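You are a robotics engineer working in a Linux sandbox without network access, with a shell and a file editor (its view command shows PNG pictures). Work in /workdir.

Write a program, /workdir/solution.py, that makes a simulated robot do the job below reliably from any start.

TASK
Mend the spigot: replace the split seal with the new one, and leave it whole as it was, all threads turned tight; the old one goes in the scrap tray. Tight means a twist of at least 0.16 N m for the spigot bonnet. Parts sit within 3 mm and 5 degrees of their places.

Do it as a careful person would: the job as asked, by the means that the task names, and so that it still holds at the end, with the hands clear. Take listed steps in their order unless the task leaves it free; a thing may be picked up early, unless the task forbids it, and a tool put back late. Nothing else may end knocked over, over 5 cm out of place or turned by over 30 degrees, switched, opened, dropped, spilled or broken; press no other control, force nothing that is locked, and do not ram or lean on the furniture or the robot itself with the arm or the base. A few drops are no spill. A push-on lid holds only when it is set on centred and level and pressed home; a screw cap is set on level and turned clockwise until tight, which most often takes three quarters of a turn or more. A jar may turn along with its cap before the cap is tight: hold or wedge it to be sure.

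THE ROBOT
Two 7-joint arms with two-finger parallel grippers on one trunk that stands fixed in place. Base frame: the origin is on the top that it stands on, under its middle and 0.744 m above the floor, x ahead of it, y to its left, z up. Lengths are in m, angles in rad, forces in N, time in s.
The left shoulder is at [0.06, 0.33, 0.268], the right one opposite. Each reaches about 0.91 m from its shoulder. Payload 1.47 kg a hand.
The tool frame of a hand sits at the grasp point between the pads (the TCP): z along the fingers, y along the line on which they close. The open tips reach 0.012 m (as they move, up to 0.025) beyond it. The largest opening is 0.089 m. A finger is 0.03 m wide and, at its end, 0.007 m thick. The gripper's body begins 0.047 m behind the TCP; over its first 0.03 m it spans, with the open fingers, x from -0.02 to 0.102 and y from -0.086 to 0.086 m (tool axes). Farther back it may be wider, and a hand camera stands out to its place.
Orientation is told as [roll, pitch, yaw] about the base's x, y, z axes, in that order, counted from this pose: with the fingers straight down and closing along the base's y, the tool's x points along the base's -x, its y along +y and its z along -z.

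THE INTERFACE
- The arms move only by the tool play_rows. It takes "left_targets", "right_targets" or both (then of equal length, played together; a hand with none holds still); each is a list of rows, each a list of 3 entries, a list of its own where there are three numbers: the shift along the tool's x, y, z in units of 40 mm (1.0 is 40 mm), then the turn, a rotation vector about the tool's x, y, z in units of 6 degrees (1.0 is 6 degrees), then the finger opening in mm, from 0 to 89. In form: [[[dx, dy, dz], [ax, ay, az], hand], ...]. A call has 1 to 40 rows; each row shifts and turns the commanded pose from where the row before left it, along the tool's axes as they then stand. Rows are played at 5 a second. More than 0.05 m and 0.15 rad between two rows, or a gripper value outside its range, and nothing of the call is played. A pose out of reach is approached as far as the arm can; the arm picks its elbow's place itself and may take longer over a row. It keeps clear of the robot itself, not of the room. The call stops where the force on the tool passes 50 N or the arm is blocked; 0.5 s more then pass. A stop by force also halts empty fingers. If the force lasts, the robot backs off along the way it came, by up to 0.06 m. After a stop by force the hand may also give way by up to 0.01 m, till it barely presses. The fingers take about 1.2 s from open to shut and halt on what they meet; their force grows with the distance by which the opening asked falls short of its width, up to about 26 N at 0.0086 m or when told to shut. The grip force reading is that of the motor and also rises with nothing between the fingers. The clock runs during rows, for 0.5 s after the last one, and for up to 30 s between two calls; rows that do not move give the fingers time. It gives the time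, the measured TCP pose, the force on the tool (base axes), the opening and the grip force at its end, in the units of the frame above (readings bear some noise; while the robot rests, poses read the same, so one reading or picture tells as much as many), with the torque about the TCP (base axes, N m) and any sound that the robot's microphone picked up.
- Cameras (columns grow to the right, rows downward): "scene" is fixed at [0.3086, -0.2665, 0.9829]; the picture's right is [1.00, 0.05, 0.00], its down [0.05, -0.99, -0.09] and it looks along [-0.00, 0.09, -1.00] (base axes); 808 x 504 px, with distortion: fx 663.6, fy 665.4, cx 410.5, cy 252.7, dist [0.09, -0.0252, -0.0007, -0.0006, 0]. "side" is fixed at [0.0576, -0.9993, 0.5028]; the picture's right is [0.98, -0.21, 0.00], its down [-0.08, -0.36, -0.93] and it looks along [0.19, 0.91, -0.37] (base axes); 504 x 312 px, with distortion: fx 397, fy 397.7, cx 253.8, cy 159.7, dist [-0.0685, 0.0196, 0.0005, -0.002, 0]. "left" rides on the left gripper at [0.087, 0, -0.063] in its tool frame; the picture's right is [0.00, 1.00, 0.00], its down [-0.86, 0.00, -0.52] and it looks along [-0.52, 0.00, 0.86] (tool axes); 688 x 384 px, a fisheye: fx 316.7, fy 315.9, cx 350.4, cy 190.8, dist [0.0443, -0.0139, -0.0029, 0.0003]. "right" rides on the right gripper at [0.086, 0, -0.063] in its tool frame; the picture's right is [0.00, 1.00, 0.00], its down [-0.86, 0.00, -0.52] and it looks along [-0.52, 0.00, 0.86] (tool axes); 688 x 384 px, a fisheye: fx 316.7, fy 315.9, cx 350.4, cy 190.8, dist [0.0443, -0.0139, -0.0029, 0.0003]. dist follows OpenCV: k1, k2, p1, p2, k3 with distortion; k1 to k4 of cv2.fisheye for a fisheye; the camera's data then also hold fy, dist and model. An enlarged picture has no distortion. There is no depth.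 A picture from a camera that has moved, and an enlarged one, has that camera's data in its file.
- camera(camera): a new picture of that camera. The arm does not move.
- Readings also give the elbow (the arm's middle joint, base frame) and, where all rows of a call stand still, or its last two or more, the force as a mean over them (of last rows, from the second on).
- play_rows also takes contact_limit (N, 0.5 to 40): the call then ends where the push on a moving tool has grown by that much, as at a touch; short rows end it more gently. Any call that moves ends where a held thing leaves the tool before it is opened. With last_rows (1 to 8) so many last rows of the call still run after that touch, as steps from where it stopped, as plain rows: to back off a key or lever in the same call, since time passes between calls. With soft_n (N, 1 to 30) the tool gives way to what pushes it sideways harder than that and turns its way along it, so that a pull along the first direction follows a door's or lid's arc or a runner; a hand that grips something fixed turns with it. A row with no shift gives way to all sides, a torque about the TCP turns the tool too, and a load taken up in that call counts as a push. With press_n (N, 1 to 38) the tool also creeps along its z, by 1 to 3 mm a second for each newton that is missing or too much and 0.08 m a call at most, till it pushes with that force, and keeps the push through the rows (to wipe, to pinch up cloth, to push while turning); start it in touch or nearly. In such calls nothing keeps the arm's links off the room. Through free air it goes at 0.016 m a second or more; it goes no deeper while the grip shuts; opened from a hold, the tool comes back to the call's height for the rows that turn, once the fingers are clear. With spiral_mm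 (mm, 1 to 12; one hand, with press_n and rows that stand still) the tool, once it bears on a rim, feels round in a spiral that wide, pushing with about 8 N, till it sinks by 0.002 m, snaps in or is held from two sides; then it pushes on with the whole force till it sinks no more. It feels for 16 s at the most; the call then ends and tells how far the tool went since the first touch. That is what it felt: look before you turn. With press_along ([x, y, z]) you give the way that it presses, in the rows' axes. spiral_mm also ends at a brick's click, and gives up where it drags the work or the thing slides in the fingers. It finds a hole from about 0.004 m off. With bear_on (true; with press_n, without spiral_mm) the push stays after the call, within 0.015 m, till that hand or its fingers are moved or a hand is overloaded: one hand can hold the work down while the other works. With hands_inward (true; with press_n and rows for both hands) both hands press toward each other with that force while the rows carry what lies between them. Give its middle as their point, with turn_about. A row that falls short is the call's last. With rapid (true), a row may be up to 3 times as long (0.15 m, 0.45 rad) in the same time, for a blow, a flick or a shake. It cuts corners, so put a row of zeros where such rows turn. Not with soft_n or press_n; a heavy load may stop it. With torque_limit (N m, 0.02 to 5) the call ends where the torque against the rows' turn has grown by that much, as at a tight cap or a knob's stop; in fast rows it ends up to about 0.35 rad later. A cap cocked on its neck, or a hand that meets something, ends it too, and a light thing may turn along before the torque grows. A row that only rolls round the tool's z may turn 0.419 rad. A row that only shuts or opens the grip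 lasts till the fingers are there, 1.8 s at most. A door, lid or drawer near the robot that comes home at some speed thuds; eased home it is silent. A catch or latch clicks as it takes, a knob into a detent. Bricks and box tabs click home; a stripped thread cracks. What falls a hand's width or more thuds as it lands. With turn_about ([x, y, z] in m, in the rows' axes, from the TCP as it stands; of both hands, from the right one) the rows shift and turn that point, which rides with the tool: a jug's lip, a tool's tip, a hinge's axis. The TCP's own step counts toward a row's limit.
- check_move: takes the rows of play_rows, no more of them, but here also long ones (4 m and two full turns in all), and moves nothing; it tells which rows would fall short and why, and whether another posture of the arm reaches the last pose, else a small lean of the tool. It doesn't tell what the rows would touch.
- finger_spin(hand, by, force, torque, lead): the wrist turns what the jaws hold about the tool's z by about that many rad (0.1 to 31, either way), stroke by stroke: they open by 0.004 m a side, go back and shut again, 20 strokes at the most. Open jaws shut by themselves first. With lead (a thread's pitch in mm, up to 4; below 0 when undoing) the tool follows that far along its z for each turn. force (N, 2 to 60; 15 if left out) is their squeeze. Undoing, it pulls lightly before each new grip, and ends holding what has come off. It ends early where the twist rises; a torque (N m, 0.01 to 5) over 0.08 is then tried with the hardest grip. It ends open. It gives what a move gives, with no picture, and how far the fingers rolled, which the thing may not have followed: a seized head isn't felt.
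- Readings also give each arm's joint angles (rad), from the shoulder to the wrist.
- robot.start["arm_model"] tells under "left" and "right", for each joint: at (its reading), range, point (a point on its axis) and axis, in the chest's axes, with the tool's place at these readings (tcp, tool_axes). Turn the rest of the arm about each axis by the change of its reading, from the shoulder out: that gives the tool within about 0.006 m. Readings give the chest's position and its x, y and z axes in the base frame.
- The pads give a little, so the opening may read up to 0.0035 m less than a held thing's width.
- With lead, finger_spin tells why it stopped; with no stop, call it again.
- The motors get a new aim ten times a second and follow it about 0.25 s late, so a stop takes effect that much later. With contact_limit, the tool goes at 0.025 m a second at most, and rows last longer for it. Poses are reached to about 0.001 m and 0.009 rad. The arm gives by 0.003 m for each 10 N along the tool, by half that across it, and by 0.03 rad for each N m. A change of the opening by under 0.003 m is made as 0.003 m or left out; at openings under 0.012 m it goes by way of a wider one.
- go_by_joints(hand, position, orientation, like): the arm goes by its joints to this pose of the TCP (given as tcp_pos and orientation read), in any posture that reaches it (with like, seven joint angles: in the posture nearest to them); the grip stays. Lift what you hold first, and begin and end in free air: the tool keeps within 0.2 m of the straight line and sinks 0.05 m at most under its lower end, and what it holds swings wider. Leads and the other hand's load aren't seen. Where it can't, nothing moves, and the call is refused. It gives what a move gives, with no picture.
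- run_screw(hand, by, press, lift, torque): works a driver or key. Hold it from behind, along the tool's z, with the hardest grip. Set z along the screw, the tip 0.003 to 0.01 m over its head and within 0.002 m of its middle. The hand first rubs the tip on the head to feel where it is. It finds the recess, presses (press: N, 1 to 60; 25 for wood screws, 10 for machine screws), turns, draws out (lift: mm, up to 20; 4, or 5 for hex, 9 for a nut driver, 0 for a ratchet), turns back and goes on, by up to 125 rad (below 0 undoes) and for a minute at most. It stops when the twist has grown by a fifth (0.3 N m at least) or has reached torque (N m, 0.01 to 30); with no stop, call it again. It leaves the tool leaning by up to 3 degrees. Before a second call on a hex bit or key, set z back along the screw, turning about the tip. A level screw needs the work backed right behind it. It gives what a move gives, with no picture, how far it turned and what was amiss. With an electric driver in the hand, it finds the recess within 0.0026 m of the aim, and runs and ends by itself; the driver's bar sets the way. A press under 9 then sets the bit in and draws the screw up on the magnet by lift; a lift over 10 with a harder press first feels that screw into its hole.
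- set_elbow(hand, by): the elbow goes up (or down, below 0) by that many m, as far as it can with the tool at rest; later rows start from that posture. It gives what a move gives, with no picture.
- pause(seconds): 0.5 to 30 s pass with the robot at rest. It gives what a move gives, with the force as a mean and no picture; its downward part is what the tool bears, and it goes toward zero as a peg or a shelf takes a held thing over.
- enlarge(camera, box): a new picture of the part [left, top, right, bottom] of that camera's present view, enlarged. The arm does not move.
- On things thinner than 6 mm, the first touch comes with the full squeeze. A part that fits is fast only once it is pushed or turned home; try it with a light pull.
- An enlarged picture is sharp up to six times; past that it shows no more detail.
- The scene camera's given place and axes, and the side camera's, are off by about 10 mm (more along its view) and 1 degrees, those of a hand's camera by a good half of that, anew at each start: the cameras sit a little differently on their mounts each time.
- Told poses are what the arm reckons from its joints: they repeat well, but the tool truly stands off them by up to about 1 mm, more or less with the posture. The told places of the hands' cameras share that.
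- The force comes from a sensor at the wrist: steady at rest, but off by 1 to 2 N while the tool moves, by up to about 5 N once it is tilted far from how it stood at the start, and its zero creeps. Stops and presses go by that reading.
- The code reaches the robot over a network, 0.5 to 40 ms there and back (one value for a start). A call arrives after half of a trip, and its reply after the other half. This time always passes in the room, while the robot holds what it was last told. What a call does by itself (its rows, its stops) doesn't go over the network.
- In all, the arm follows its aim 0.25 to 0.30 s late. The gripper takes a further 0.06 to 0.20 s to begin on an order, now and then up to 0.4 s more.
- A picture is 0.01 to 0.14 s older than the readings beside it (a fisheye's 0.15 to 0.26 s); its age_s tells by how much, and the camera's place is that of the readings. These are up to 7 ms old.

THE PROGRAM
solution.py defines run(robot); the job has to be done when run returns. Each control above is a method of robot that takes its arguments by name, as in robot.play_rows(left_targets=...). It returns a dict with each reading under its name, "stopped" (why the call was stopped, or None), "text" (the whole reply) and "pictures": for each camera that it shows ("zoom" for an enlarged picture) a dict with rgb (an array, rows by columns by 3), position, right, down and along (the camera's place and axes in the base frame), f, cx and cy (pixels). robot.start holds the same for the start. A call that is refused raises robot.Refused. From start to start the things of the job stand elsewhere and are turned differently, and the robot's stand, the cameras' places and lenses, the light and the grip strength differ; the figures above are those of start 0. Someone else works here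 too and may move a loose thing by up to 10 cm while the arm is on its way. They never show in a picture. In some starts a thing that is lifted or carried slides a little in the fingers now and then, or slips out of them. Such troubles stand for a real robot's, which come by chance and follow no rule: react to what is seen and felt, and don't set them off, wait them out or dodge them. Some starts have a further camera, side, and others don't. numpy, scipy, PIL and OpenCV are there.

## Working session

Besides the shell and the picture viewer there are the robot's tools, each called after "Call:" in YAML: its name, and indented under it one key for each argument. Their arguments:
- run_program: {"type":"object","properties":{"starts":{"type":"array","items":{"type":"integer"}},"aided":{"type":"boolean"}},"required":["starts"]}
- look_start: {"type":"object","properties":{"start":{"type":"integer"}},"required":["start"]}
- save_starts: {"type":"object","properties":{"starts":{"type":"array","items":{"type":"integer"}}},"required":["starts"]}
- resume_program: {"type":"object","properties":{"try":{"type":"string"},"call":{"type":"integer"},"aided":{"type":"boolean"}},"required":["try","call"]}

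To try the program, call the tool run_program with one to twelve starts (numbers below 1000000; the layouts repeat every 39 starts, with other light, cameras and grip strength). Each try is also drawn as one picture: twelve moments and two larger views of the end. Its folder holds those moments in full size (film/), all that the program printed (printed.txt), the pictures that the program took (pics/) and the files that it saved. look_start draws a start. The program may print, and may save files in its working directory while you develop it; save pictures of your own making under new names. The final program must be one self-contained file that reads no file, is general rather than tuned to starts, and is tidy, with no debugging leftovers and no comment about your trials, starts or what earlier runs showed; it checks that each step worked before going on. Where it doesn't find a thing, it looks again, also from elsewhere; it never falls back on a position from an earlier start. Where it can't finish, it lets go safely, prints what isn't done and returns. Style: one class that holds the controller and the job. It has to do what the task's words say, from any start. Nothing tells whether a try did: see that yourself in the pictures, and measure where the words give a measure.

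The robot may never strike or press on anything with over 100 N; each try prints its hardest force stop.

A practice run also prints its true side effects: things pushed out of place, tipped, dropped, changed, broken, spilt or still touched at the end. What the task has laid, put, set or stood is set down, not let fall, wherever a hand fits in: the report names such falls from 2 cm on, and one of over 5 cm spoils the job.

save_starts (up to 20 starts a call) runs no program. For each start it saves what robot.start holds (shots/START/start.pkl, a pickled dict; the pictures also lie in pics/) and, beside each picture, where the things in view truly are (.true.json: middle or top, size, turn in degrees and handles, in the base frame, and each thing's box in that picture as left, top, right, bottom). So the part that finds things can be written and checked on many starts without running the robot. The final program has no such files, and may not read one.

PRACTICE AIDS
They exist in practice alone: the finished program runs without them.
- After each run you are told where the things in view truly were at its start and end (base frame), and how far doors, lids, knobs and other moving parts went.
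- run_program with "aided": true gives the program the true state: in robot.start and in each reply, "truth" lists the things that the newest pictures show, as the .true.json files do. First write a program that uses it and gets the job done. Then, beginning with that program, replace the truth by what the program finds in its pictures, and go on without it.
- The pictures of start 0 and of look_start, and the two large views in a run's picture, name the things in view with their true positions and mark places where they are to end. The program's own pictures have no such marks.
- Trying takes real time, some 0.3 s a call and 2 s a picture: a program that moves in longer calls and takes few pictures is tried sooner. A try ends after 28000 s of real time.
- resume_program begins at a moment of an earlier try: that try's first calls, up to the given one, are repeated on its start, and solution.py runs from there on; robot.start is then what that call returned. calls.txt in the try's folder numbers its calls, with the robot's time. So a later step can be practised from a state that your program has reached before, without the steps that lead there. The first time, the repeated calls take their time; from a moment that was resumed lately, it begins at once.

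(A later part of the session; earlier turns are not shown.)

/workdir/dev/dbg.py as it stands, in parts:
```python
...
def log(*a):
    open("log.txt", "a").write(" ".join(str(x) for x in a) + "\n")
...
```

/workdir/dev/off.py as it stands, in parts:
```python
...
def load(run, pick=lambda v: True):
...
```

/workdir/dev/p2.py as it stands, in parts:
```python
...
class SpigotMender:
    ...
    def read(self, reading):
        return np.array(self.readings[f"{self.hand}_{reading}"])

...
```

```bash
cd /workdir && grep -m1 -A140 "^tighten" runs/045_start71/log.txt | cut -c1-220 | grep -v "axis" | head -120
```

```text
tighten
swivel_range
   #251 check left hand would fall short: row 12.. (row 12: the arm is stretched; short by 0.002 m and 0.105 rad; no clear posture reaches the last pose from here)
   #252 check left hand would fall short: row 7.. (row 7: the arm is stretched; short by 0.002 m and 0.14 rad; no clear posture reaches the last pose from here)
   -> swivel_range [-0.8133  0.8367]
   #253 t=396.0 n=9  xy=[716.6 679.8] h=108.1 sw=-0.42 ln=0.27 F=[-0.6, -0.5, 3.3] Tz=0.01 gap=38.5 gf=27.9 
   #254 t=397.1 n=3  xy=[716.6 679.8] h=108.1 sw=-0.42 ln=0.27 F=[1.0, 0.3, -1.2] Tz=0.01 gap=38.5 gf=27.8 
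   #255 t=398.7 n=3  xy=[716.8 679.5] h=108.8 sw=-0.42 ln=0.27 F=[-0.2, -0.2, 0.2] Tz=0.0 gap=54.1 gf=0.0 
   #256 t=401.6 n=12  xy=[721.2 674.3] h=109.5 sw=0.85 ln=0.27 F=[-0.1, 0.1, 0.4] Tz=-0.01 gap=54.1 gf=0.0 
   #257 t=402.8 n=3  xy=[722.2 674.5] h=109.1 sw=0.85 ln=0.27 F=[-0.1, 0.2, 0.4] Tz=-0.01 gap=54.1 gf=0.0 
   #258 t=404.6 n=3  xy=[722.3 674.4] h=108.9 sw=0.85 ln=0.27 F=[-0.1, 0.2, 0.5] Tz=-0.01 gap=40.0 gf=27.5 
   #259 t=408.1 n=15 {'torque_limit': 0.2} xy=[717.9 681.9] h=108.4 sw=-0.82 ln=0.26 F=[1.4, -2.1, 2.0] Tz=-0.03 gap=40.0 gf=27.3 
   #260 t=409.7 n=3  xy=[717.1 682.7] h=107.7 sw=-0.82 ln=0.26 F=[0.1, -0.1, -0.1] Tz=0.0 gap=55.9 gf=0.2 
   #261 t=413.2 n=15  xy=[721.4 674.4] h=107.8 sw=0.85 ln=0.26 F=[0.0, 0.1, 0.2] Tz=0.0 gap=55.9 gf=0.0 
   #262 t=414.4 n=3  xy=[721.3 674.5] h=107.9 sw=0.85 ln=0.26 F=[0.0, 0.1, 0.1] Tz=0.0 gap=55.9 gf=0.1 
   #263 t=416.1 n=3  xy=[722. 674.] h=106.8 sw=0.85 ln=0.26 F=[2.3, 0.2, 0.2] Tz=-0.02 gap=40.0 gf=28.3 
   #264 t=419.7 n=15 {'torque_limit': 0.2} xy=[717.3 682.2] h=106.1 sw=-0.83 ln=0.27 F=[5.4, 0.6, 0.1] Tz=0.05 gap=40.0 gf=27.8 
   #265 t=421.7 n=3  xy=[717.4 682.2] h=106.1 sw=-0.83 ln=0.27 F=[0.1, -0.1, 0.2] Tz=0.01 gap=55.9 gf=0.1 
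   #266 t=425.2 n=15  xy=[720.7 673.3] h=106.6 sw=0.85 ln=0.27 F=[-0.3, 0.1, 0.3] Tz=-0.01 gap=55.9 gf=0.0 
   #267 t=426.4 n=3  xy=[721.  674.6] h=106.4 sw=0.85 ln=0.27 F=[-0.2, 0.3, 0.3] Tz=-0.01 gap=55.9 gf=0.2 
   #268 t=428.1 n=3  xy=[722.2 673.9] h=106.5 sw=0.85 ln=0.26 F=[2.7, 0.2, 0.3] Tz=0.01 gap=39.5 gf=28.0 
   #269 t=431.7 n=15 {'torque_limit': 0.2} xy=[717.5 682.1] h=105.9 sw=-0.83 ln=0.27 F=[5.2, 0.9, 0.0] Tz=0.05 gap=39.5 gf=27.8 
   #270 t=433.7 n=3  xy=[717.6 682.2] h=105.9 sw=-0.83 ln=0.26 F=[0.0, -0.1, 0.0] Tz=0.01 gap=55.6 gf=0.1 
   #271 t=437.2 n=15  xy=[720.8 673.8] h=104.9 sw=0.85 ln=0.26 F=[-0.2, 0.0, 0.1] Tz=-0.01 gap=55.6 gf=0.1 
   #272 t=438.4 n=3  xy=[720.9 673.5] h=106.1 sw=0.85 ln=0.26 F=[-0.2, 0.1, 0.2] Tz=0.0 gap=55.6 gf=0.1 
   #273 t=440.1 n=3  xy=[721.7 673.3] h=106.3 sw=0.85 ln=0.26 F=[1.7, -1.8, 0.4] Tz=-0.02 gap=38.7 gf=28.0 
   #274 t=443.7 n=15 {'torque_limit': 0.2} xy=[716.5 682.6] h=105.5 sw=-0.83 ln=0.26 F=[2.6, 0.5, 1.5] Tz=0.02 gap=38.7 gf=28.1 
   #275 t=445.5 n=3  xy=[715.9 682.6] h=105.1 sw=-0.83 ln=0.26 F=[0.0, 0.0, 0.0] Tz=0.0 gap=55.1 gf=0.1 
   #276 t=449.0 n=15  xy=[721.2 673.9] h=105.4 sw=0.85 ln=0.26 F=[-0.2, 0.0, 0.3] Tz=-0.01 gap=55.1 gf=0.0 
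   #277 t=450.2 n=3  xy=[721.2 673.9] h=105.6 sw=0.85 ln=0.26 F=[-0.2, 0.1, 0.5] Tz=-0.01 gap=55.1 gf=0.1 
   #278 t=451.9 n=3  xy=[721.7 674. ] h=105.7 sw=0.84 ln=0.26 F=[1.0, -2.3, 0.5] Tz=0.0 gap=39.3 gf=27.2 
   #279 t=455.5 n=15 {'torque_limit': 0.2} xy=[717.2 682.3] h=105.1 sw=-0.83 ln=0.27 F=[4.3, -0.6, 1.2] Tz=0.05 gap=39.3 gf=27.0 
   #280 t=457.5 n=3  xy=[717.2 682.3] h=105.1 sw=-0.83 ln=0.27 F=[-0.1, -0.3, 0.2] Tz=0.02 gap=54.3 gf=0.1 
   #281 t=461.0 n=15  xy=[721.6 674.3] h=104.0 sw=0.85 ln=0.26 F=[-0.1, 0.1, 0.3] Tz=0.0 gap=54.3 gf=0.2 
   #282 t=462.2 n=3  xy=[721.8 674.5] h=105.1 sw=0.85 ln=0.26 F=[0.0, 0.1, 0.3] Tz=0.0 gap=54.3 gf=0.0 
   #283 t=463.9 n=3  xy=[721.9 674.4] h=105.1 sw=0.85 ln=0.26 F=[0.0, 0.0, 0.5] Tz=-0.01 gap=39.5 gf=26.8 
   #284 t=467.5 n=15 {'torque_limit': 0.2} xy=[717.5 682.2] h=104.8 sw=-0.82 ln=0.27 F=[4.9, 0.1, 0.7] Tz=0.06 gap=39.5 gf=27.3 
   #285 t=469.9 n=3  xy=[717.5 682.2] h=104.9 sw=-0.83 ln=0.27 F=[-0.1, -0.1, 0.1] Tz=0.01 gap=55.9 gf=0.1 
   #286 t=473.4 n=15  xy=[722.  673.7] h=103.8 sw=0.85 ln=0.26 F=[-0.1, 0.1, 0.3] Tz=0.0 gap=55.9 gf=0.1 
   #287 t=474.6 n=3  xy=[721.6 675. ] h=105.2 sw=0.85 ln=0.26 F=[-0.2, 0.0, 0.3] Tz=0.0 gap=55.9 gf=0.0 
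   #288 t=476.4 n=3  xy=[722.1 674.9] h=105.2 sw=0.85 ln=0.26 F=[1.7, -0.1, 0.7] Tz=-0.02 gap=40.0 gf=28.0 
   #289 t=479.9 n=15 {'torque_limit': 0.2} xy=[717.9 682.1] h=104.5 sw=-0.82 ln=0.27 F=[5.0, 0.9, 0.5] Tz=0.05 gap=40.0 gf=27.8 
   #290 t=482.1 n=3  xy=[718.  682.1] h=104.5 sw=-0.82 ln=0.27 F=[0.0, -0.1, 0.1] Tz=0.0 gap=55.9 gf=0.0 
   #291 t=485.6 n=15  xy=[721.8 674.2] h=104.1 sw=0.85 ln=0.26 F=[-0.2, 0.0, 0.2] Tz=0.0 gap=55.9 gf=0.0 
   #292 t=486.8 n=3  xy=[721.9 674.2] h=104.2 sw=0.85 ln=0.26 F=[-0.3, 0.0, 0.3] Tz=-0.01 gap=55.9 gf=0.1 
   #293 t=488.6 n=3  xy=[722.2 674. ] h=104.3 sw=0.85 ln=0.26 F=[-0.1, 0.0, 0.4] Tz=0.0 gap=39.5 gf=27.6 
   #294 t=492.1 n=15 {'torque_limit': 0.2} xy=[717.8 682.3] h=103.9 sw=-0.82 ln=0.27 F=[1.3, -1.7, 2.5] Tz=0.0 gap=39.5 gf=27.1 
   #295 t=493.6 n=3  xy=[717.3 683.3] h=102.7 sw=-0.82 ln=0.27 F=[-0.1, -0.1, 0.1] Tz=0.0 gap=55.9 gf=0.2 
   #296 t=497.2 n=15  xy=[722.6 674.2] h=102.9 sw=0.85 ln=0.26 F=[-0.3, 0.0, 0.4] Tz=0.0 gap=55.9 gf=0.1 
   #297 t=498.4 n=3  xy=[721.9 675.2] h=103.8 sw=0.85 ln=0.26 F=[-0.2, 0.0, 0.2] Tz=-0.01 gap=55.9 gf=0.1 
   #298 t=500.1 n=3  xy=[722.2 674.5] h=103.8 sw=0.85 ln=0.27 F=[-0.7, 0.0, 0.5] Tz=0.0 gap=39.3 gf=27.4 
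   #299 t=503.7 n=15 {'torque_limit': 0.2} xy=[718.  681.9] h=103.3 sw=-0.83 ln=0.26 F=[4.9, -0.2, 1.3] Tz=0.07 gap=39.3 gf=27.3 
   #300 t=506.1 n=3  xy=[718.  681.9] h=103.4 sw=-0.83 ln=0.26 F=[-0.1, -0.1, -0.1] Tz=0.01 gap=54.3 gf=0.0 
   #301 t=509.6 n=15  xy=[720.9 674.1] h=102.1 sw=0.85 ln=0.26 F=[-0.2, 0.1, 0.3] Tz=-0.01 gap=54.3 gf=0.0 
   #302 t=510.8 n=3  xy=[721.9 674.5] h=102.9 sw=0.85 ln=0.26 F=[-0.2, 0.0, 0.2] Tz=-0.02 gap=54.3 gf=0.0 
   #303 t=512.5 n=3  xy=[722.1 674.4] h=103.0 sw=0.85 ln=0.26 F=[5.4, 2.7, 0.2] Tz=-0.01 gap=38.7 gf=27.1 
   #304 t=516.1 n=15 {'torque_limit': 0.2} xy=[717.8 682. ] h=102.6 sw=-0.82 ln=0.26 F=[3.9, 0.8, 0.3] Tz=0.05 gap=38.7 gf=27.4 
   #305 t=518.1 n=3  xy=[717.9 681.9] h=102.6 sw=-0.82 ln=0.26 F=[-0.2, -0.1, 0.1] Tz=0.01 gap=55.1 gf=0.1 
   #306 t=521.6 n=15  xy=[720.7 673.1] h=101.7 sw=0.85 ln=0.26 F=[-0.1, 0.1, 0.2] Tz=-0.01 gap=55.1 gf=0.1 
   #307 t=522.8 n=3  xy=[721.4 674.7] h=102.5 sw=0.85 ln=0.26 F=[-0.2, 0.0, 0.2] Tz=-0.01 gap=55.1 gf=0.0 
   #308 t=524.5 n=3  xy=[722.  674.2] h=102.7 sw=0.85 ln=0.26 F=[2.1, 0.0, 0.2] Tz=-0.03 gap=39.5 gf=27.6 
   #309 t=525.9 n=4 {'torque_limit': 0.2} xy=[720.5 674.8] h=102.6 sw=0.60 ln=0.27 F=[4.5, 0.3, 0.2] Tz=-0.01 gap=39.5 gf=27.9 
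   #310 t=532.1 n=31 {'torque_limit': 0.2} xy=[716.1 679.8] h=102.3 sw=-0.43 ln=0.26 F=[0.0, -1.0, 0.3] Tz=-0.23 gap=38.7 gf=27.8 STOP22 
   #311 t=533.3 n=3  xy=[716.1 679.9] h=102.3 sw=-0.45 ln=0.26 F=[0.1, -0.9, 0.3] Tz=0.22 gap=38.7 gf=27.5 
   #312 t=534.4 n=3  xy=[716.1 680.1] h=102.3 sw=-0.48 ln=0.26 F=[-0.2, -0.6, 0.2] Tz=0.24 gap=38.7 gf=27.9 
   #313 t=536.0 n=3  xy=[716.1 680.2] h=102.2 sw=-0.49 ln=0.26 F=[-0.2, -0.3, -0.1] Tz=0.02 gap=55.1 gf=0.0 
   #314 t=537.7 n=6  xy=[716.8 676.9] h=102.2 sw=0.02 ln=0.26 F=[-0.2, 0.0, 0.2] Tz=0.0 gap=55.1 gf=0.0 
   #316 t=540.1 n=9  xy=[715.9 676.6] h=200.4 sw=0.02 ln=0.26 F=[0.0, -0.1, 0.2] Tz=0.0 gap=55.1 gf=0.1 
   #317 FINAL bonnet dz 0.3 dyaw 5.8 fit 1.0 ERR [-0.7 -0.   0.5] yaw 90 truetilt 0
!! screw_on_bonnet the bonnet does not sit as it did before
screw_on_bonnet
locate bonnet
   #319 t=541.8 n=4  xy=[698.8 656. ] h=197.3 sw=0.02 ln=0.17 F=[0.0, 0.0, 0.1] Tz=0.0 gap=55.1 gf=0.0 
   -> shows_on_spigot 1.0
choose_arm bonnet spigot spigot
   -> choose_arm 0.0
take_off_bonnet
locate bonnet
   #322 t=543.1 n=3  xy=[698.8 656.1] h=197.2 sw=0.02 ln=0.17 F=[-0.1, 0.1, 0.1] Tz=0.0 gap=55.1 gf=0.1 
   -> shows_on_spigot 1.0
unscrew
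   #324 t=544.3 n=3  xy=[698.8 656.1] h=197.2 sw=0.02 ln=0.17 F=[0.0, 0.0, 0.1] Tz=0.0 gap=55.1 gf=0.0 
   #326 t=545.7 n=4  xy=[717.8 676.5] h=176.7 sw=0.12 ln=0.26 F=[-0.1, -0.1, 0.3] Tz=0.0 gap=55.1 gf=0.0 
   #327 t=549.7 n=17 {'contact_limit': 6} xy=[718.1 676.4] h=101.7 sw=0.12 ln=0.26 F=[-0.3, 0.0, 0.3] Tz=-0.01 gap=55.1 gf=0.2 
swivel_range
   #328 check left hand would fall short: row 10.. (row 10: the arm is stretched; short by 0.002 m and 0.087 rad; no clear posture reaches the last pose from here)
   #329 check left hand would fall short: row 9.. (row 9: the arm is stretched; short by 0.003 m and 0.157 rad; no clear posture reaches the last pose from here)
   -> swivel_range [-0.7848  0.7152]
   #330 t=552.0 n=9  xy=[717.1 682.1] h=101.9 sw=-0.79 ln=0.26 F=[-0.1, 0.0, 0.1] Tz=0.0 gap=55.1 gf=0.2 
   #331 t=553.2 n=3  xy=[717.2 682.2] h=102.8 sw=-0.79 ln=0.26 F=[0.0, -0.1, 0.1] Tz=0.01 gap=55.1 gf=0.0 
   #332 t=554.9 n=3  xy=[717.1 682. ] h=102.8 sw=-0.79 ln=0.26 F=[-0.1, 0.0, 0.2] Tz=0.01 gap=40.0 gf=26.9 
   #333 t=558.3 n=14  xy=[721.2 674. ] h=103.2 sw=0.72 ln=0.26 F=[1.4, -1.0, 2.3] Tz=0.01 gap=40.0 gf=27.3 
   #334 t=559.6 n=11 {'contact_limit': 7} xy=[721.2 674. ] h=103.2 sw=0.72 ln=0.26 F=[1.6, -0.3, 1.0] Tz=-0.02 gap=40.0 gf=27.0 STOP4 
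   #335 t=561.2 n=3  xy=[720.  673.7] h=103.0 sw=0.72 ln=0.26 F=[-0.2, 0.0, 0.3] Tz=-0.01 gap=55.9 gf=0.0 
   #336 t=564.5 n=14  xy=[717.  682.3] h=103.2 sw=-0.80 ln=0.27 F=[-0.1, -0.2, 0.0] Tz=0.01 gap=55.9 gf=0.1 
   #337 t=565.7 n=3  xy=[717.4 681.3] h=103.1 sw=-0.80 ln=0.27 F=[-0.1, -0.1, 0.1] Tz=0.0 gap=55.9 gf=0.0 
   #338 t=567.5 n=3  xy=[717.1 682.1] h=103.2 sw=-0.80 ln=0.27 F=[-0.9, 1.0, -0.1] Tz=0.02 gap=40.0 gf=27.5 
   #339 t=570.8 n=14  xy=[721.2 674. ] h=103.6 sw=0.72 ln=0.26 F=[-2.6, 0.9, 0.7] Tz=0.03 gap=40.0 gf=27.0 
   #340 t=572.7 n=11 {'contact_limit': 7} xy=[721.2 674.1] h=103.6 sw=0.72 ln=0.26 F=[-2.7, -0.7, 0.2] Tz=0.01 gap=40.0 gf=27.4 STOP7 
   #341 t=574.2 n=3  xy=[721.8 674.4] h=103.6 sw=0.71 ln=0.26 F=[0.0, 0.1, 0.3] Tz=0.0 gap=55.9 gf=0.0 
   #342 t=577.6 n=14  xy=[717.2 682.3] h=104.0 sw=-0.80 ln=0.27 F=[-0.1, -0.2, 0.0] Tz=0.01 gap=55.9 gf=0.1 
   #343 t=578.8 n=3  xy=[717.5 681.3] h=103.2 sw=-0.80 ln=0.27 F=[0.0, 0.0, 0.1] Tz=0.0 gap=55.9 gf=0.0 
   #344 t=580.5 n=3  xy=[717.4 682. ] h=103.8 sw=-0.80 ln=0.27 F=[0.3, 0.8, 0.3] Tz=0.01 gap=39.5 gf=28.0 
   #345 t=583.9 n=14  xy=[721.2 674.3] h=104.4 sw=0.72 ln=0.26 F=[-4.0, -0.3, 1.5] Tz=-0.01 gap=39.5 gf=28.4 
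   #346 t=585.8 n=11 {'contact_limit': 7} xy=[721.1 674.3] h=104.4 sw=0.72 ln=0.26 F=[-0.3, 0.5, 0.3] Tz=0.01 gap=39.5 gf=28.4 STOP7 
   #347 t=587.3 n=3  xy=[722.1 674.3] h=104.5 sw=0.71 ln=0.26 F=[-0.1, 0.0, 0.4] Tz=0.0 gap=55.6 gf=0.0 
   #348 t=590.7 n=14  xy=[717.1 682.3] h=104.4 sw=-0.81 ln=0.27 F=[-0.1, -0.1, -0.1] Tz=0.01 gap=55.6 gf=0.0 
   #349 t=591.9 n=3  xy=[718.3 681.8] h=104.3 sw=-0.80 ln=0.26 F=[0.3, -0.2, 0.1] Tz=0.0 gap=55.6 gf=0.1 
   #350 t=593.6 n=3  xy=[718.3 682. ] h=104.5 sw=-0.80 ln=0.27 F=[4.4, 1.9, 0.1] Tz=0.01 gap=39.3 gf=27.6 
   #351 t=597.0 n=14  xy=[721.3 675.1] h=104.8 sw=0.71 ln=0.26 F=[0.9, 2.8, 0.5] Tz=-0.02 gap=39.3 gf=26.9 
   #352 t=598.8 n=10 {'contact_limit': 7} xy=[721.3 675.1] h=104.8 sw=0.71 ln=0.27 F=[0.6, 2.4, 0.2] Tz=0.03 gap=39.3 gf=27.2 STOP7 
   #353 t=600.4 n=3  xy=[722.  674.1] h=104.8 sw=0.71 ln=0.26 F=[0.0, 0.1, 0.1] Tz=0.0 gap=55.6 gf=0.0 
   #354 t=603.7 n=14  xy=[718.3 680.6] h=105.0 sw=-0.79 ln=0.27 F=[0.2, -0.2, -0.2] Tz=0.0 gap=55.6 gf=0.1 
   #355 t=604.9 n=3  xy=[717.9 681.8] h=104.2 sw=-0.80 ln=0.26 F=[0.1, -0.2, 0.1] Tz=0.01 gap=55.1 gf=0.2 
   #356 t=606.6 n=3  xy=[717.9 682.2] h=104.3 sw=-0.80 ln=0.26 F=[0.6, 0.6, 0.2] Tz=0.01 gap=38.7 gf=27.4 
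   #357 t=610.0 n=14  xy=[721.3 674.7] h=104.7 sw=0.72 ln=0.26 F=[-1.0, 2.3, 0.8] Tz=0.01 gap=38.7 gf=28.0 
   #358 t=612.2 n=10 {'contact_limit': 7} xy=[721.3 674.8] h=104.8 sw=0.72 ln=0.26 F=[-1.0, 0.9, 0.3] Tz=0.06 gap=38.7 gf=27.9 STOP9 
   #359 t=613.8 n=3  xy=[721.3 674.8] h=104.7 sw=0.72 ln=0.26 F=[0.2, 0.0, 0.2] Tz=0.01 gap=55.1 gf=0.1 
   #360 t=617.1 n=14  xy=[717.  682.3] h=104.7 sw=-0.80 ln=0.26 F=[0.2, -0.1, 0.1] Tz=0.0 gap=55.1 gf=0.1 
```

```bash
cd /workdir && grep -E "FINAL|SPIGOT|^enter|-> enter|hold bonnet" runs/045_start71/log.txt runs/045_start233/log.txt runs/045_start47/log.txt runs/045_start189/log.txt | cut -c1-220; cat tmp/tw.py; ls runs/045_start71
```

```text
runs/045_start71/log.txt:   SPIGOT [723.3 680.2  -8.6] ERR [-0.7  0.2  0.4] yaw 90 truetilt 0 mount [-0.5  0.4  3.1] left False
runs/045_start71/log.txt:enter
runs/045_start71/log.txt:   -> enter foot 78.2
runs/045_start71/log.txt:enter
runs/045_start71/log.txt:   #238 hold bonnet slide 0.0 TRUE-shift [ 1.2  0.8 -0.3] tilt 0
runs/045_start71/log.txt:   -> enter foot 78.7
runs/045_start71/log.txt:   #317 FINAL bonnet dz 0.3 dyaw 5.8 fit 1.0 ERR [-0.7 -0.   0.5] yaw 90 truetilt 0
runs/045_start71/log.txt:enter
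runs/045_start71/log.txt:   #432 hold bonnet slide 0.0 TRUE-shift [ 0.1 -0.3  0.2] tilt 0
runs/045_start71/log.txt:   -> enter foot 78.7
runs/045_start71/log.txt:   #513 FINAL bonnet dz 0.3 dyaw 6.1 fit 1.0 ERR [-0.4  0.2  0.4] yaw 91 truetilt 0
runs/045_start71/log.txt:enter
runs/045_start71/log.txt:   #616 hold bonnet slide -0.0 TRUE-shift [ 1.   0.2 -0.2] tilt 0
runs/045_start71/log.txt:   -> enter foot 78.4
runs/045_start71/log.txt:   #695 FINAL bonnet dz 0.3 dyaw 7.1 fit 0.99 ERR [-0.7  0.3  0.5] yaw 91 truetilt 0
runs/045_start71/log.txt:enter
runs/045_start71/log.txt:   #792 hold bonnet slide 0.0 TRUE-shift [0.2 0.4 0. ] tilt 0
runs/045_start71/log.txt:   -> enter foot 78.7
runs/045_start71/log.txt:   #872 FINAL bonnet dz 0.4 dyaw 5.9 fit 1.0 ERR [-0.2  0.4  0.6] yaw 90 truetilt 0
runs/045_start71/log.txt:enter
runs/045_start71/log.txt:   #969 hold bonnet slide 2.3 TRUE-shift [-3.  -0.2  1.9] tilt 5
runs/045_start71/log.txt:   -> enter foot 78.4
runs/045_start71/log.txt:   #1064 FINAL bonnet dz 0.5 dyaw 4.3 fit 1.0 ERR [-0.5  0.   0.7] yaw 91 truetilt 0
runs/045_start71/log.txt:enter
runs/045_start71/log.txt:   #1167 hold bonnet slide -0.0 TRUE-shift [ 0.1  0.6 -0.1] tilt 1
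runs/045_start71/log.txt:   -> enter foot 78.6
runs/045_start71/log.txt:   #1248 FINAL bonnet dz 0.4 dyaw 6.1 fit 1.0 ERR [-0.5  0.3  0.6] yaw 91 truetilt 0
runs/045_start233/log.txt:   SPIGOT [  85.5 -201.8   -2.8] ERR [ 0.5 -0.8  0.2] yaw 91 truetilt 0 mount [ 3.3 -0.5  3.3] left False
runs/045_start233/log.txt:enter
runs/045_start233/log.txt:   -> enter foot 76.8
runs/045_start233/log.txt:enter
runs/045_start233/log.txt:   #356 hold bonnet slide 0.0 TRUE-shift [ 1.6 -0.7  0.9] tilt 0
runs/045_start233/log.txt:   -> enter foot 78.9
runs/045_start233/log.txt:   #538 FINAL bonnet dz -0.3 dyaw 8.8 fit 0.89 ERR [ 0.5 -0.2  1. ] yaw 90 truetilt 0
runs/045_start233/log.txt:enter
runs/045_start233/log.txt:   #769 hold bonnet slide 0.0 TRUE-shift [0.7 0.1 0.5] tilt 0
runs/045_start233/log.txt:   -> enter foot 79.3
runs/045_start233/log.txt:   #951 FINAL bonnet dz -0.3 dyaw 8.2 fit 0.89 ERR [ 0.7 -0.2  0.9] yaw 91 truetilt 0
runs/045_start233/log.txt:enter
runs/045_start233/log.txt:   #1181 hold bonnet slide -0.0 TRUE-shift [ 0.6 -0.5  0.6] tilt 0
runs/045_start233/log.txt:   -> enter foot 78.8
runs/045_start233/log.txt:enter
runs/045_start233/log.txt:   #1263 hold bonnet slide -0.0 TRUE-shift [ 1.  -0.6  0.7] tilt 0
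runs/045_start233/log.txt:   -> enter foot 78.6
runs/045_start233/log.txt:   #1492 FINAL bonnet dz -0.0 dyaw 11.7 fit 0.87 ERR [ 0.4 -0.4  1.2] yaw 90 truetilt 0
runs/045_start47/log.txt:   SPIGOT [ 162.6 -242.3   -1.5] ERR [ 0.6 -0.3  0.5] yaw 91 truetilt 0 mount [ -1.8  -0.4 -10.9] left False
runs/045_start47/log.txt:enter
runs/045_start47/log.txt:   -> enter foot 78.0
runs/045_start47/log.txt:enter
runs/045_start47/log.txt:   #250 hold bonnet slide -0.0 TRUE-shift [ 0.4 -0.8 -0.2] tilt 0
runs/045_start47/log.txt:   -> enter foot 78.3
runs/045_start47/log.txt:   #346 FINAL bonnet dz -0.2 dyaw 3.2 fit 0.88 ERR [ 0.6 -0.2  0.6] yaw 91 truetilt 0
runs/045_start189/log.txt:   SPIGOT [ 192.3 -505.7   -0.6] ERR [0.3 0.3 0.4] yaw 90 truetilt 0 mount [ -2.4  -6.2 -21.4] right True
runs/045_start189/log.txt:enter
runs/045_start189/log.txt:   -> enter foot 75.0
runs/045_start189/log.txt:enter
runs/045_start189/log.txt:   #178 hold bonnet slide -0.0 TRUE-shift [ 0.3 -0.2  0.1] tilt 0
runs/045_start189/log.txt:   -> enter foot 78.5
runs/045_start189/log.txt:   #223 FINAL bonnet dz -0.1 dyaw 2.1 fit 0.94 ERR [0.1 0.2 0.3] yaw 90 truetilt 0
import re,sys
for r in sys.argv[1:]:
    s=open(r+'/log.txt').read()
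    for part in s.split('\ntighten')[1:]:
        part,fin=part.split('FINAL')[0],(part.split('FINAL')+[''])[1].split('\n')[0]
        o=[]; prev=None; tot=0
        for l in part.split('\n'):
            m=re.search(r'n=(\d+) .*h=([\d.]+) sw=(-?[\d.]+) .*F=\[(.*?)\] Tz=(-?[\d.]+) gap=([\d.]+)',l)
            if not m: continue
            sw=float(m[3]); F=[float(x) for x in m[4].split(',')]
            if float(m[6])<45 and (prev is None or abs(sw-prev)>0.015):
                d=0 if prev is None else prev-sw; tot+=d
                o.append(f"{m[5]}" if 0<d<0.06 else f"[{d:.2f} h{m[2]} F{(F[0]**2+F[1]**2)**.5:.0f},{F[2]:.0f} T{m[5]}]")
            prev=sw
        print(r[5:], fin[8:34], f'{tot:.2f}', ' '.join(o))
calls.txt
dbg.pkl
film
film.png
log.txt
pics
printed.txt
solution.py
```

```bash
cd /workdir && python tmp/tw.py runs/045_start* runs/039_start* | sed -E 's/^(.{60}).*(.{230})$/\1 ... \2/'; cat dev/sum.sh; ls runs | sed 's/_.*//' | uniq -c | tail -20
```

```text
045_start189 dz -0.1 dyaw 2.1 fit 0.94  18.21 [0.00 h105.9 F1,5 T0.02] [4.20 h103.9 F4,1 T0.02] [4.21 h102.5 F4,1 T0.0] [4.20 h101.0 F1,-0 T-0.05] [4.21 h99.6 F3,0 T0.02] [0.39 h99.5 F1,0 T-0.06] [0.83 h99.2 F1,0 T-0.17] 0.16 0.16 0.19 0.2 0.21 0.26
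045_start233 dz -0.3 dyaw 8.8 fit 0.89  18.41 [0.00 h107.4 F ... 03.1 F1,0 T0.07] [0.61 h102.8 F2,1 T0.04] [0.61 h103.6 F1,3 T0.01] [0.61 h103.1 F1,1 T0.04] [0.61 h103.4 F2,1 T0.02] [0.61 h103.3 F3,3 T0.01] [0.24 h103.4 F3,1 T0.0] [0.37 h103.0 F1,1 T0.02] [0.60 h103.2 F1,1 T0.09] 0.23 0.25 0.28
045_start233 dz -0.3 dyaw 8.2 fit 0.89  18.41 [0.00 h107.3 F ...  T0.01] [0.61 h103.0 F3,1 T-0.01] [0.61 h102.8 F4,2 T-0.03] [0.61 h103.4 F2,4 T-0.01] [0.61 h103.6 F3,4 T0.05] [0.61 h103.0 F2,1 T0.02] [0.24 h103.1 F2,1 T0.03] [0.37 h102.8 F3,1 T0.05] [0.61 h103.4 F2,1 T0.16] 0.21 0.26 0.21 0.29
045_start233  -0.60 [0.00 h107.4 F3,5 T0.05] [-0.61 h109.5 F2,2 T0.07] [0.31 h117.0 F2,1 T0.03] [2.59 h314.1 F2,1 T0.08] [1.45 h314.1 F2,0 T0.13] [0.45 h120.5 F2,1 T0.12] [-4.07 h175.2 F2,1 T0.02] [-0.72 h157.5 F2,1 T0.03]
045_start233 dz -0.0 dyaw 11.7 fit 0.87 18.34 [0.00 h107.7 F ... ,0 T0.0] [0.46 h102.9 F5,1 T-0.02] [0.45 h103.1 F3,0 T0.0] [0.46 h102.5 F2,-4 T0.01] [0.45 h102.9 F3,1 T0.0] [0.45 h103.2 F2,1 T-0.02] [0.45 h102.8 F2,1 T-0.01] [0.45 h103.2 F2,1 T0.03] [0.46 h103.0 F5,1 T0.15] 0.16 0.17 0.19 0.23
045_start47 dz -0.2 dyaw 3.2 fit 0.88  18.02 [0.00 h107.5 F3 ... 05] [1.20 h103.9 F4,1 T0.02] [1.20 h103.4 F3,1 T-0.01] [1.20 h103.2 F3,1 T0.02] [1.21 h102.8 F3,1 T0.02] [1.21 h101.9 F4,0 T0.03] [1.20 h101.3 F3,0 T0.03] [0.19 h101.2 F1,0 T0.02] [0.84 h101.2 F2,1 T-0.19] 0.21 0.21 0.23 0.21 0.29
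045_start71 dz 0.3 dyaw 5.8 fit 1.0 ER 18.07 [0.00 h108.1 F1 ...  h105.5 F3,2 T0.02] [1.67 h105.1 F4,1 T0.05] [1.67 h104.8 F5,1 T0.06] [1.67 h104.5 F5,0 T0.05] [1.67 h103.9 F2,2 T0.0] [1.68 h103.3 F5,1 T0.07] [1.67 h102.6 F4,0 T0.05] [0.25 h102.6 F5,0 T-0.01] [1.03 h102.3 F1,0 T-0.23] 0.22 0.24
045_start71 dz 0.3 dyaw 6.1 fit 1.0 ER 18.01 [0.00 h107.5 F0 ... 7,0 T0.07] [1.52 h105.0 F2,2 T0.02] [1.52 h104.3 F3,2 T-0.05] [1.52 h105.1 F3,2 T-0.02] [1.52 h104.1 F5,-0 T0.03] [1.52 h102.9 F2,-0 T0.01] [1.52 h102.8 F2,-0 T0.0] [0.25 h102.2 F4,0 T0.03] [0.95 h102.1 F1,-0 T-0.1] 0.23 0.24 0.25
045_start71 dz 0.3 dyaw 7.1 fit 0.99 E 17.99 [0.00 h107.4 F2 ... 1.51 h105.3 F3,2 T0.04] [1.51 h104.6 F3,2 T-0.03] [1.53 h104.4 F5,0 T0.07] [1.52 h103.4 F5,0 T0.05] [1.52 h103.0 F5,1 T0.03] [1.52 h102.6 F2,2 T0.03] [1.52 h102.2 F5,0 T0.05] [0.26 h103.1 F3,3 T0.05] [0.96 h102.9 F1,2 T-0.08] 0.27
045_start71 dz 0.4 dyaw 5.9 fit 1.0 ER 18.00 [0.00 h107.6 F1 ...  [1.52 h105.7 F7,1 T0.07] [1.52 h105.5 F3,1 T0.06] [1.52 h105.0 F5,1 T0.06] [1.53 h103.4 F6,1 T0.09] [1.53 h103.3 F5,1 T0.05] [1.52 h102.9 F5,1 T0.05] [1.52 h102.1 F4,1 T0.03] [0.25 h102.3 F4,1 T0.05] [1.01 h102.1 F1,1 T0.01] 0.26
045_start71 dz 0.5 dyaw 4.3 fit 1.0 ER 18.02 [0.00 h110.1 F2 ... 8 F6,2 T0.07] [1.52 h104.0 F3,3 T-0.02] [1.52 h103.6 F6,1 T0.06] [1.52 h103.7 F6,1 T0.06] [1.52 h103.1 F3,3 T0.0] [1.52 h102.1 F4,1 T0.04] [1.52 h102.4 F4,1 T-0.02] [0.27 h102.3 F1,1 T0.05] [0.94 h101.7 F0,1 T-0.11] 0.24 0.26 0.28
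045_start71 dz 0.4 dyaw 6.1 fit 1.0 ER 18.17 [0.00 h107.7 F1 ...  [1.52 h105.8 F3,4 T0.0] [1.52 h105.0 F3,4 T-0.03] [1.53 h104.1 F6,3 T0.0] [1.53 h103.8 F3,4 T0.01] [1.52 h103.1 F6,1 T0.06] [1.52 h102.2 F6,2 T0.05] [1.51 h102.7 F5,3 T0.05] [0.45 h102.3 F5,2 T0.08] [0.95 h102.1 F3,2 T-0.14] 0.26
039_start42 dz -0.1 dyaw 0.9 fit 0.97  18.20 [0.00 h106.2 F2,5 T0.03] [4.65 h103.9 F3,-0 T0.04] [4.66 h102.6 F3,0 T0.04] [4.65 h100.8 F1,0 T0.01] [3.25 h100.5 F1,3 T0.04] [0.88 h100.3 F0,0 T-0.19] 0.24 0.26 0.28 0.28
039_start55 dz 0.1 dyaw 2.0 fit 0.9 ER 18.67 [0.00 h105.8 F2 ... ] [1.06 h101.2 F0,0 T0.0] [1.05 h100.5 F1,-0 T-0.01] [1.05 h100.8 F0,0 T-0.03] [1.05 h100.0 F0,0 T-0.05] [1.05 h99.4 F0,0 T-0.03] [0.85 h99.2 F0,0 T-0.02] [0.19 h99.2 F0,0 T-0.01] [0.64 h100.2 F0,-0 T-0.2] 0.19 0.21 0.25 0.23 0.27
039_start56 dz -0.0 dyaw 2.4 fit 0.95  17.98 [0.00 h104.9 F3,6 T0.03] [4.65 h104.0 F1,0 T-0.01] [4.66 h101.9 F0,0 T-0.03] [4.65 h100.4 F0,0 T0.0] [3.05 h99.4 F2,0 T0.0] [0.84 h99.1 F0,0 T-0.15] 0.22 0.21 0.24 0.27 0.29
039_start76 dz 0.2 dyaw -2.1 fit 0.89  18.49 [0.00 h104.4 F1 ...  [1.50 h102.0 F1,0 T-0.05] [1.50 h101.9 F0,1 T-0.05] [1.50 h101.4 F0,1 T-0.04] [1.49 h101.6 F1,3 T0.0] [0.85 h101.1 F1,1 T-0.05] [0.65 h100.9 F1,0 T0.03] [0.17 h100.6 F0,1 T-0.14] 0.16 0.19 0.2 0.23 0.26 0.17 0.14 0.2 0.2 0.2 0.25
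#!/bin/sh
for r in "$@"; do python - "$r" <<'P'
import re,sys
L=open(sys.argv[1]+'/log.txt').read().split('\n'); o=[sys.argv[1][5:]]; ln=''; last=''; z={}
for l in L:
    if ' ln=' in l: ln=re.findall(r'ln=([\d.]+)',l)[0]; ln='' if float(ln)<0.04 else '/L'+ln
    if 'SPIGOT' in l: o.append('S'+' '.join((re.findall(r'ERR (\[.*?\])',l) or [''])[0].split())+' '+' '.join(l.split()[-2:]))
    elif ' hold ' in l:
        v=[abs(float(x)) for x in re.findall(r'-?\d+\.?\d*',l.split('slide')[1])]
        if max(v)>1.4: o.append('hold '+' '.join(l.split('slide')[1].replace('TRUE-shift','').split()))
    elif 'FINAL' in l: o.append(' '.join(l.split('bonnet')[1].split('ERR')[0].split()))
    elif '-> press' in l: o.append('p%.1f'%(1000*float(l.split()[-1]))+ln)
    elif '-> enter' in l: o.append('e'+l.split()[-1]+ln)
    elif '-> swivel' in l: a,b=map(float,re.findall(r'-?[\d.]+',l.split('range')[1])); o.append('sw%.1f:%.1f'%(a,b)+ln)
    elif ' sight ' in l and 'r=0.3' not in l: z.setdefault(l.split('sight ')[1][0],[]).append(float(re.findall(r'\[([\d.]*)',l)[0] or 0))
    elif 'leant' in l: o.append('LEANT'+l.split()[0])
    elif (l.startswith('!!') and not last.startswith('!!')) or 'Error' in l: o.append(l[:100])
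    last=l
print(' | '.join(o)[:900],'| min',*[k+str(min(v)) for k,v in z.items()],'checks',sum('would fall' in l for l in L))
P
done
      2 021
      6 022
      4 023
      6 024
      6 025
      4 026
      6 027
      6 028
      6 029
      1 030
      4 031
      4 032
      2 033
      4 034
      4 035
      4 036
      4 037
      4 038
      6 039
      4 045
```

```bash
cd /workdir && cat > tmp/t30.py <<'E'
import pickle,sys,numpy as np
for r in sys.argv[1:]:
    try: d=pickle.load(open(r+'/dbg.pkl','rb'))
    except Exception: continue
    import re
    fin=re.findall(r'#(\d+) FINAL.*dyaw (\S+)',open(r+'/log.txt').read())
    y0=None
    for v in d['views']:
        t=v['truth'].get('spigot bonnet')
        if t and y0 is None: y0=t['yaw']
        if v.get('hold') and v['held']=='bonnet' and t:
            P=v['tool']@v['in_hand']; g=np.linalg.inv(v['in_hand'])
            yaw=np.degrees(np.arctan2(P[1,0],P[0,0]))
            f=[x for n,x in fin if int(n)>v['n']][:1]
            tf=[w['truth']['spigot bonnet']['yaw'] for w in d['views'] for n,x in [q for q in fin if int(q[0])>v['n']][:1] if w['n']==int(n) and 'spigot bonnet' in w['truth']]
            w=lambda a:(a+90)%180-90
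            print(r[5:],v['n'],'inhand err %.1f'%w(t['yaw']+90-yaw),'grip bearing %.1f'%np.degrees(np.arctan2(g[1,1],g[0,1])),'lean %.2f'%np.arccos(-g[2,2]),'start-y0 %.1f'%w(t['yaw']-y0),'final',f,'true final',[round(w(x-y0),1) for x in tf])
E
python tmp/t30.py runs/045* runs/039* runs/02[5-9]*
```

```text
045_start189 178 inhand err 0.1 grip bearing -45.1 lean 0.00 start-y0 -3.0 final ['2.1'] true final [2.0]
045_start233 356 inhand err -0.6 grip bearing -15.3 lean 0.13 start-y0 -3.0 final ['8.8'] true final [9.0]
045_start233 769 inhand err -0.7 grip bearing -15.0 lean 0.13 start-y0 -3.0 final ['8.2'] true final [8.0]
045_start233 1181 inhand err 0.1 grip bearing -14.4 lean 0.13 start-y0 -2.0 final ['11.7'] true final [12.0]
045_start233 1263 inhand err 0.3 grip bearing -14.9 lean 0.13 start-y0 -2.0 final ['11.7'] true final [12.0]
045_start47 250 inhand err -0.5 grip bearing -45.0 lean 0.13 start-y0 -2.0 final ['3.2'] true final [4.0]
045_start71 238 inhand err -0.4 grip bearing 104.5 lean 0.26 start-y0 -3.0 final ['5.8'] true final [6.0]
045_start71 432 inhand err -0.5 grip bearing 104.7 lean 0.26 start-y0 -3.0 final ['6.1'] true final [6.0]
045_start71 616 inhand err -0.5 grip bearing 104.7 lean 0.26 start-y0 -3.0 final ['7.1'] true final [7.0]
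045_start71 792 inhand err -0.5 grip bearing 104.9 lean 0.26 start-y0 -3.0 final ['5.9'] true final [6.0]
045_start71 969 inhand err -0.6 grip bearing 104.8 lean 0.26 start-y0 -3.0 final ['4.3'] true final [4.0]
045_start71 1167 inhand err -0.4 grip bearing 74.8 lean 0.25 start-y0 -3.0 final ['6.1'] true final [6.0]
039_start42 178 inhand err 0.6 grip bearing 105.1 lean 0.00 start-y0 -3.0 final ['0.9'] true final [0.0]
039_start55 257 inhand err -1.0 grip bearing -75.6 lean 0.00 start-y0 -4.0 final ['2.0'] true final [1.0]
039_start56 206 inhand err 0.0 grip bearing -105.0 lean 0.00 start-y0 -3.0 final ['2.4'] true final [2.0]
039_start76 301 inhand err 0.0 grip bearing -75.2 lean 0.01 start-y0 -3.0 final ['-2.1'] true final [-2.0]
025_start12 186 inhand err -9.9 grip bearing -89.0 lean 0.00 start-y0 -8.0 final ['-13.7'] true final [-13.0]
025_start12 296 inhand err 0.0 grip bearing 90.6 lean 0.00 start-y0 2.0 final ['2.3'] true final [2.0]
025_start13 193 inhand err -0.0 grip bearing -93.5 lean 0.00 start-y0 2.0 final ['12.4'] true final [13.0]
025_start13 302 inhand err -11.2 grip bearing -90.0 lean 0.01 start-y0 -9.0 final ['-17.9'] true final [-18.0]
025_start13 411 inhand err 3.9 grip bearing 84.2 lean 0.01 start-y0 6.0 final ['2.6'] true final [5.0]
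025_start14 175 inhand err -0.2 grip bearing 89.4 lean 0.00 start-y0 1.0 final ['3.0'] true final [3.0]
025_start15 176 inhand err 0.0 grip bearing 89.1 lean 0.00 start-y0 2.0 final ['-2.6'] true final [-1.0]
025_start18 176 inhand err -0.5 grip bearing 103.7 lean 0.01 start-y0 1.0 final ['-0.5'] true final [0.0]
025_start6 216 inhand err 1.2 grip bearing 76.9 lean 0.00 start-y0 2.0 final ['1.5'] true final [1.0]
026_start12 177 inhand err -0.7 grip bearing 104.4 lean 0.00 start-y0 -3.0 final ['1.2'] true final [2.0]
026_start13 185 inhand err 0.0 grip bearing 105.2 lean 0.00 start-y0 -3.0 final ['-1.1'] true final [0.0]
026_start19 173 inhand err 0.1 grip bearing 104.7 lean 0.01 start-y0 -3.0 final ['-0.8'] true final [-1.0]
026_start22 170 inhand err -0.5 grip bearing -75.5 lean 0.01 start-y0 -3.0 final ['1.6'] true final [2.0]
027_start20 191 inhand err 0.3 grip bearing -74.5 lean 0.00 start-y0 -3.0 final ['0.9'] true final [0.0]
027_start20 297 inhand err -0.5 grip bearing -75.6 lean 0.01 start-y0 -4.0 final ['0.8'] true final [1.0]
027_start21 180 inhand err 0.7 grip bearing -74.6 lean 0.00 start-y0 -3.0 final ['1.0'] true final [1.0]
027_start23 191 inhand err -0.4 grip bearing -75.9 lean 0.00 start-y0 -4.0 final ['-1.8'] true final [-2.0]
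027_start24 176 inhand err 0.3 grip bearing 105.8 lean 0.01 start-y0 -3.0 final ['1.1'] true final [1.0]
027_start25 213 inhand err -3.0 grip bearing -78.1 lean 0.00 start-y0 -6.0 final ['-1.9'] true final [-2.0]
027_start26 191 inhand err 0.0 grip bearing -104.6 lean 0.00 start-y0 -3.0 final ['1.3'] true final [1.0]
028_start27 188 inhand err -0.8 grip bearing 104.7 lean 0.00 start-y0 -4.0 final ['1.1'] true final [1.0]
028_start28 207 inhand err 0.8 grip bearing -74.2 lean 0.01 start-y0 -2.0 final ['-5.0'] true final [-5.0]
028_start28 333 inhand err 0.6 grip bearing -104.8 lean 0.00 start-y0 -2.0 final ['1.6'] true final [2.0]
028_start29 202 inhand err 0.1 grip bearing 105.1 lean 0.00 start-y0 -3.0 final ['1.0'] true final [2.0]
028_start30 172 inhand err -0.9 grip bearing 104.4 lean 0.01 start-y0 -3.0 final ['0.1'] true final [1.0]
028_start31 192 inhand err -0.0 grip bearing 105.3 lean 0.01 start-y0 -2.0 final ['2.9'] true final [3.0]
028_start32 210 inhand err -0.2 grip bearing -75.1 lean 0.00 start-y0 -3.0 final ['1.0'] true final [1.0]
029_start34 174 inhand err 0.1 grip bearing 104.3 lean 0.00 start-y0 -4.0 final ['-1.0'] true final [-2.0]
029_start35 179 inhand err 0.2 grip bearing 105.5 lean 0.00 start-y0 -3.0 final ['-9.3'] true final [-10.0]
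029_start35 278 inhand err -0.8 grip bearing -75.9 lean 0.00 start-y0 -4.0 final ['-0.4'] true final [-1.0]
029_start37 252 inhand err -1.1 grip bearing -76.0 lean 0.00 start-y0 -4.0 final ['0.6'] true final [1.0]
029_start38 201 inhand err -0.1 grip bearing -75.9 lean 0.00 start-y0 -3.0 final ['-0.1'] true final [-1.0]
029_start68 202 inhand err -0.2 grip bearing 104.7 lean 0.00 start-y0 -3.0 final ['2.2'] true final [2.0]
```

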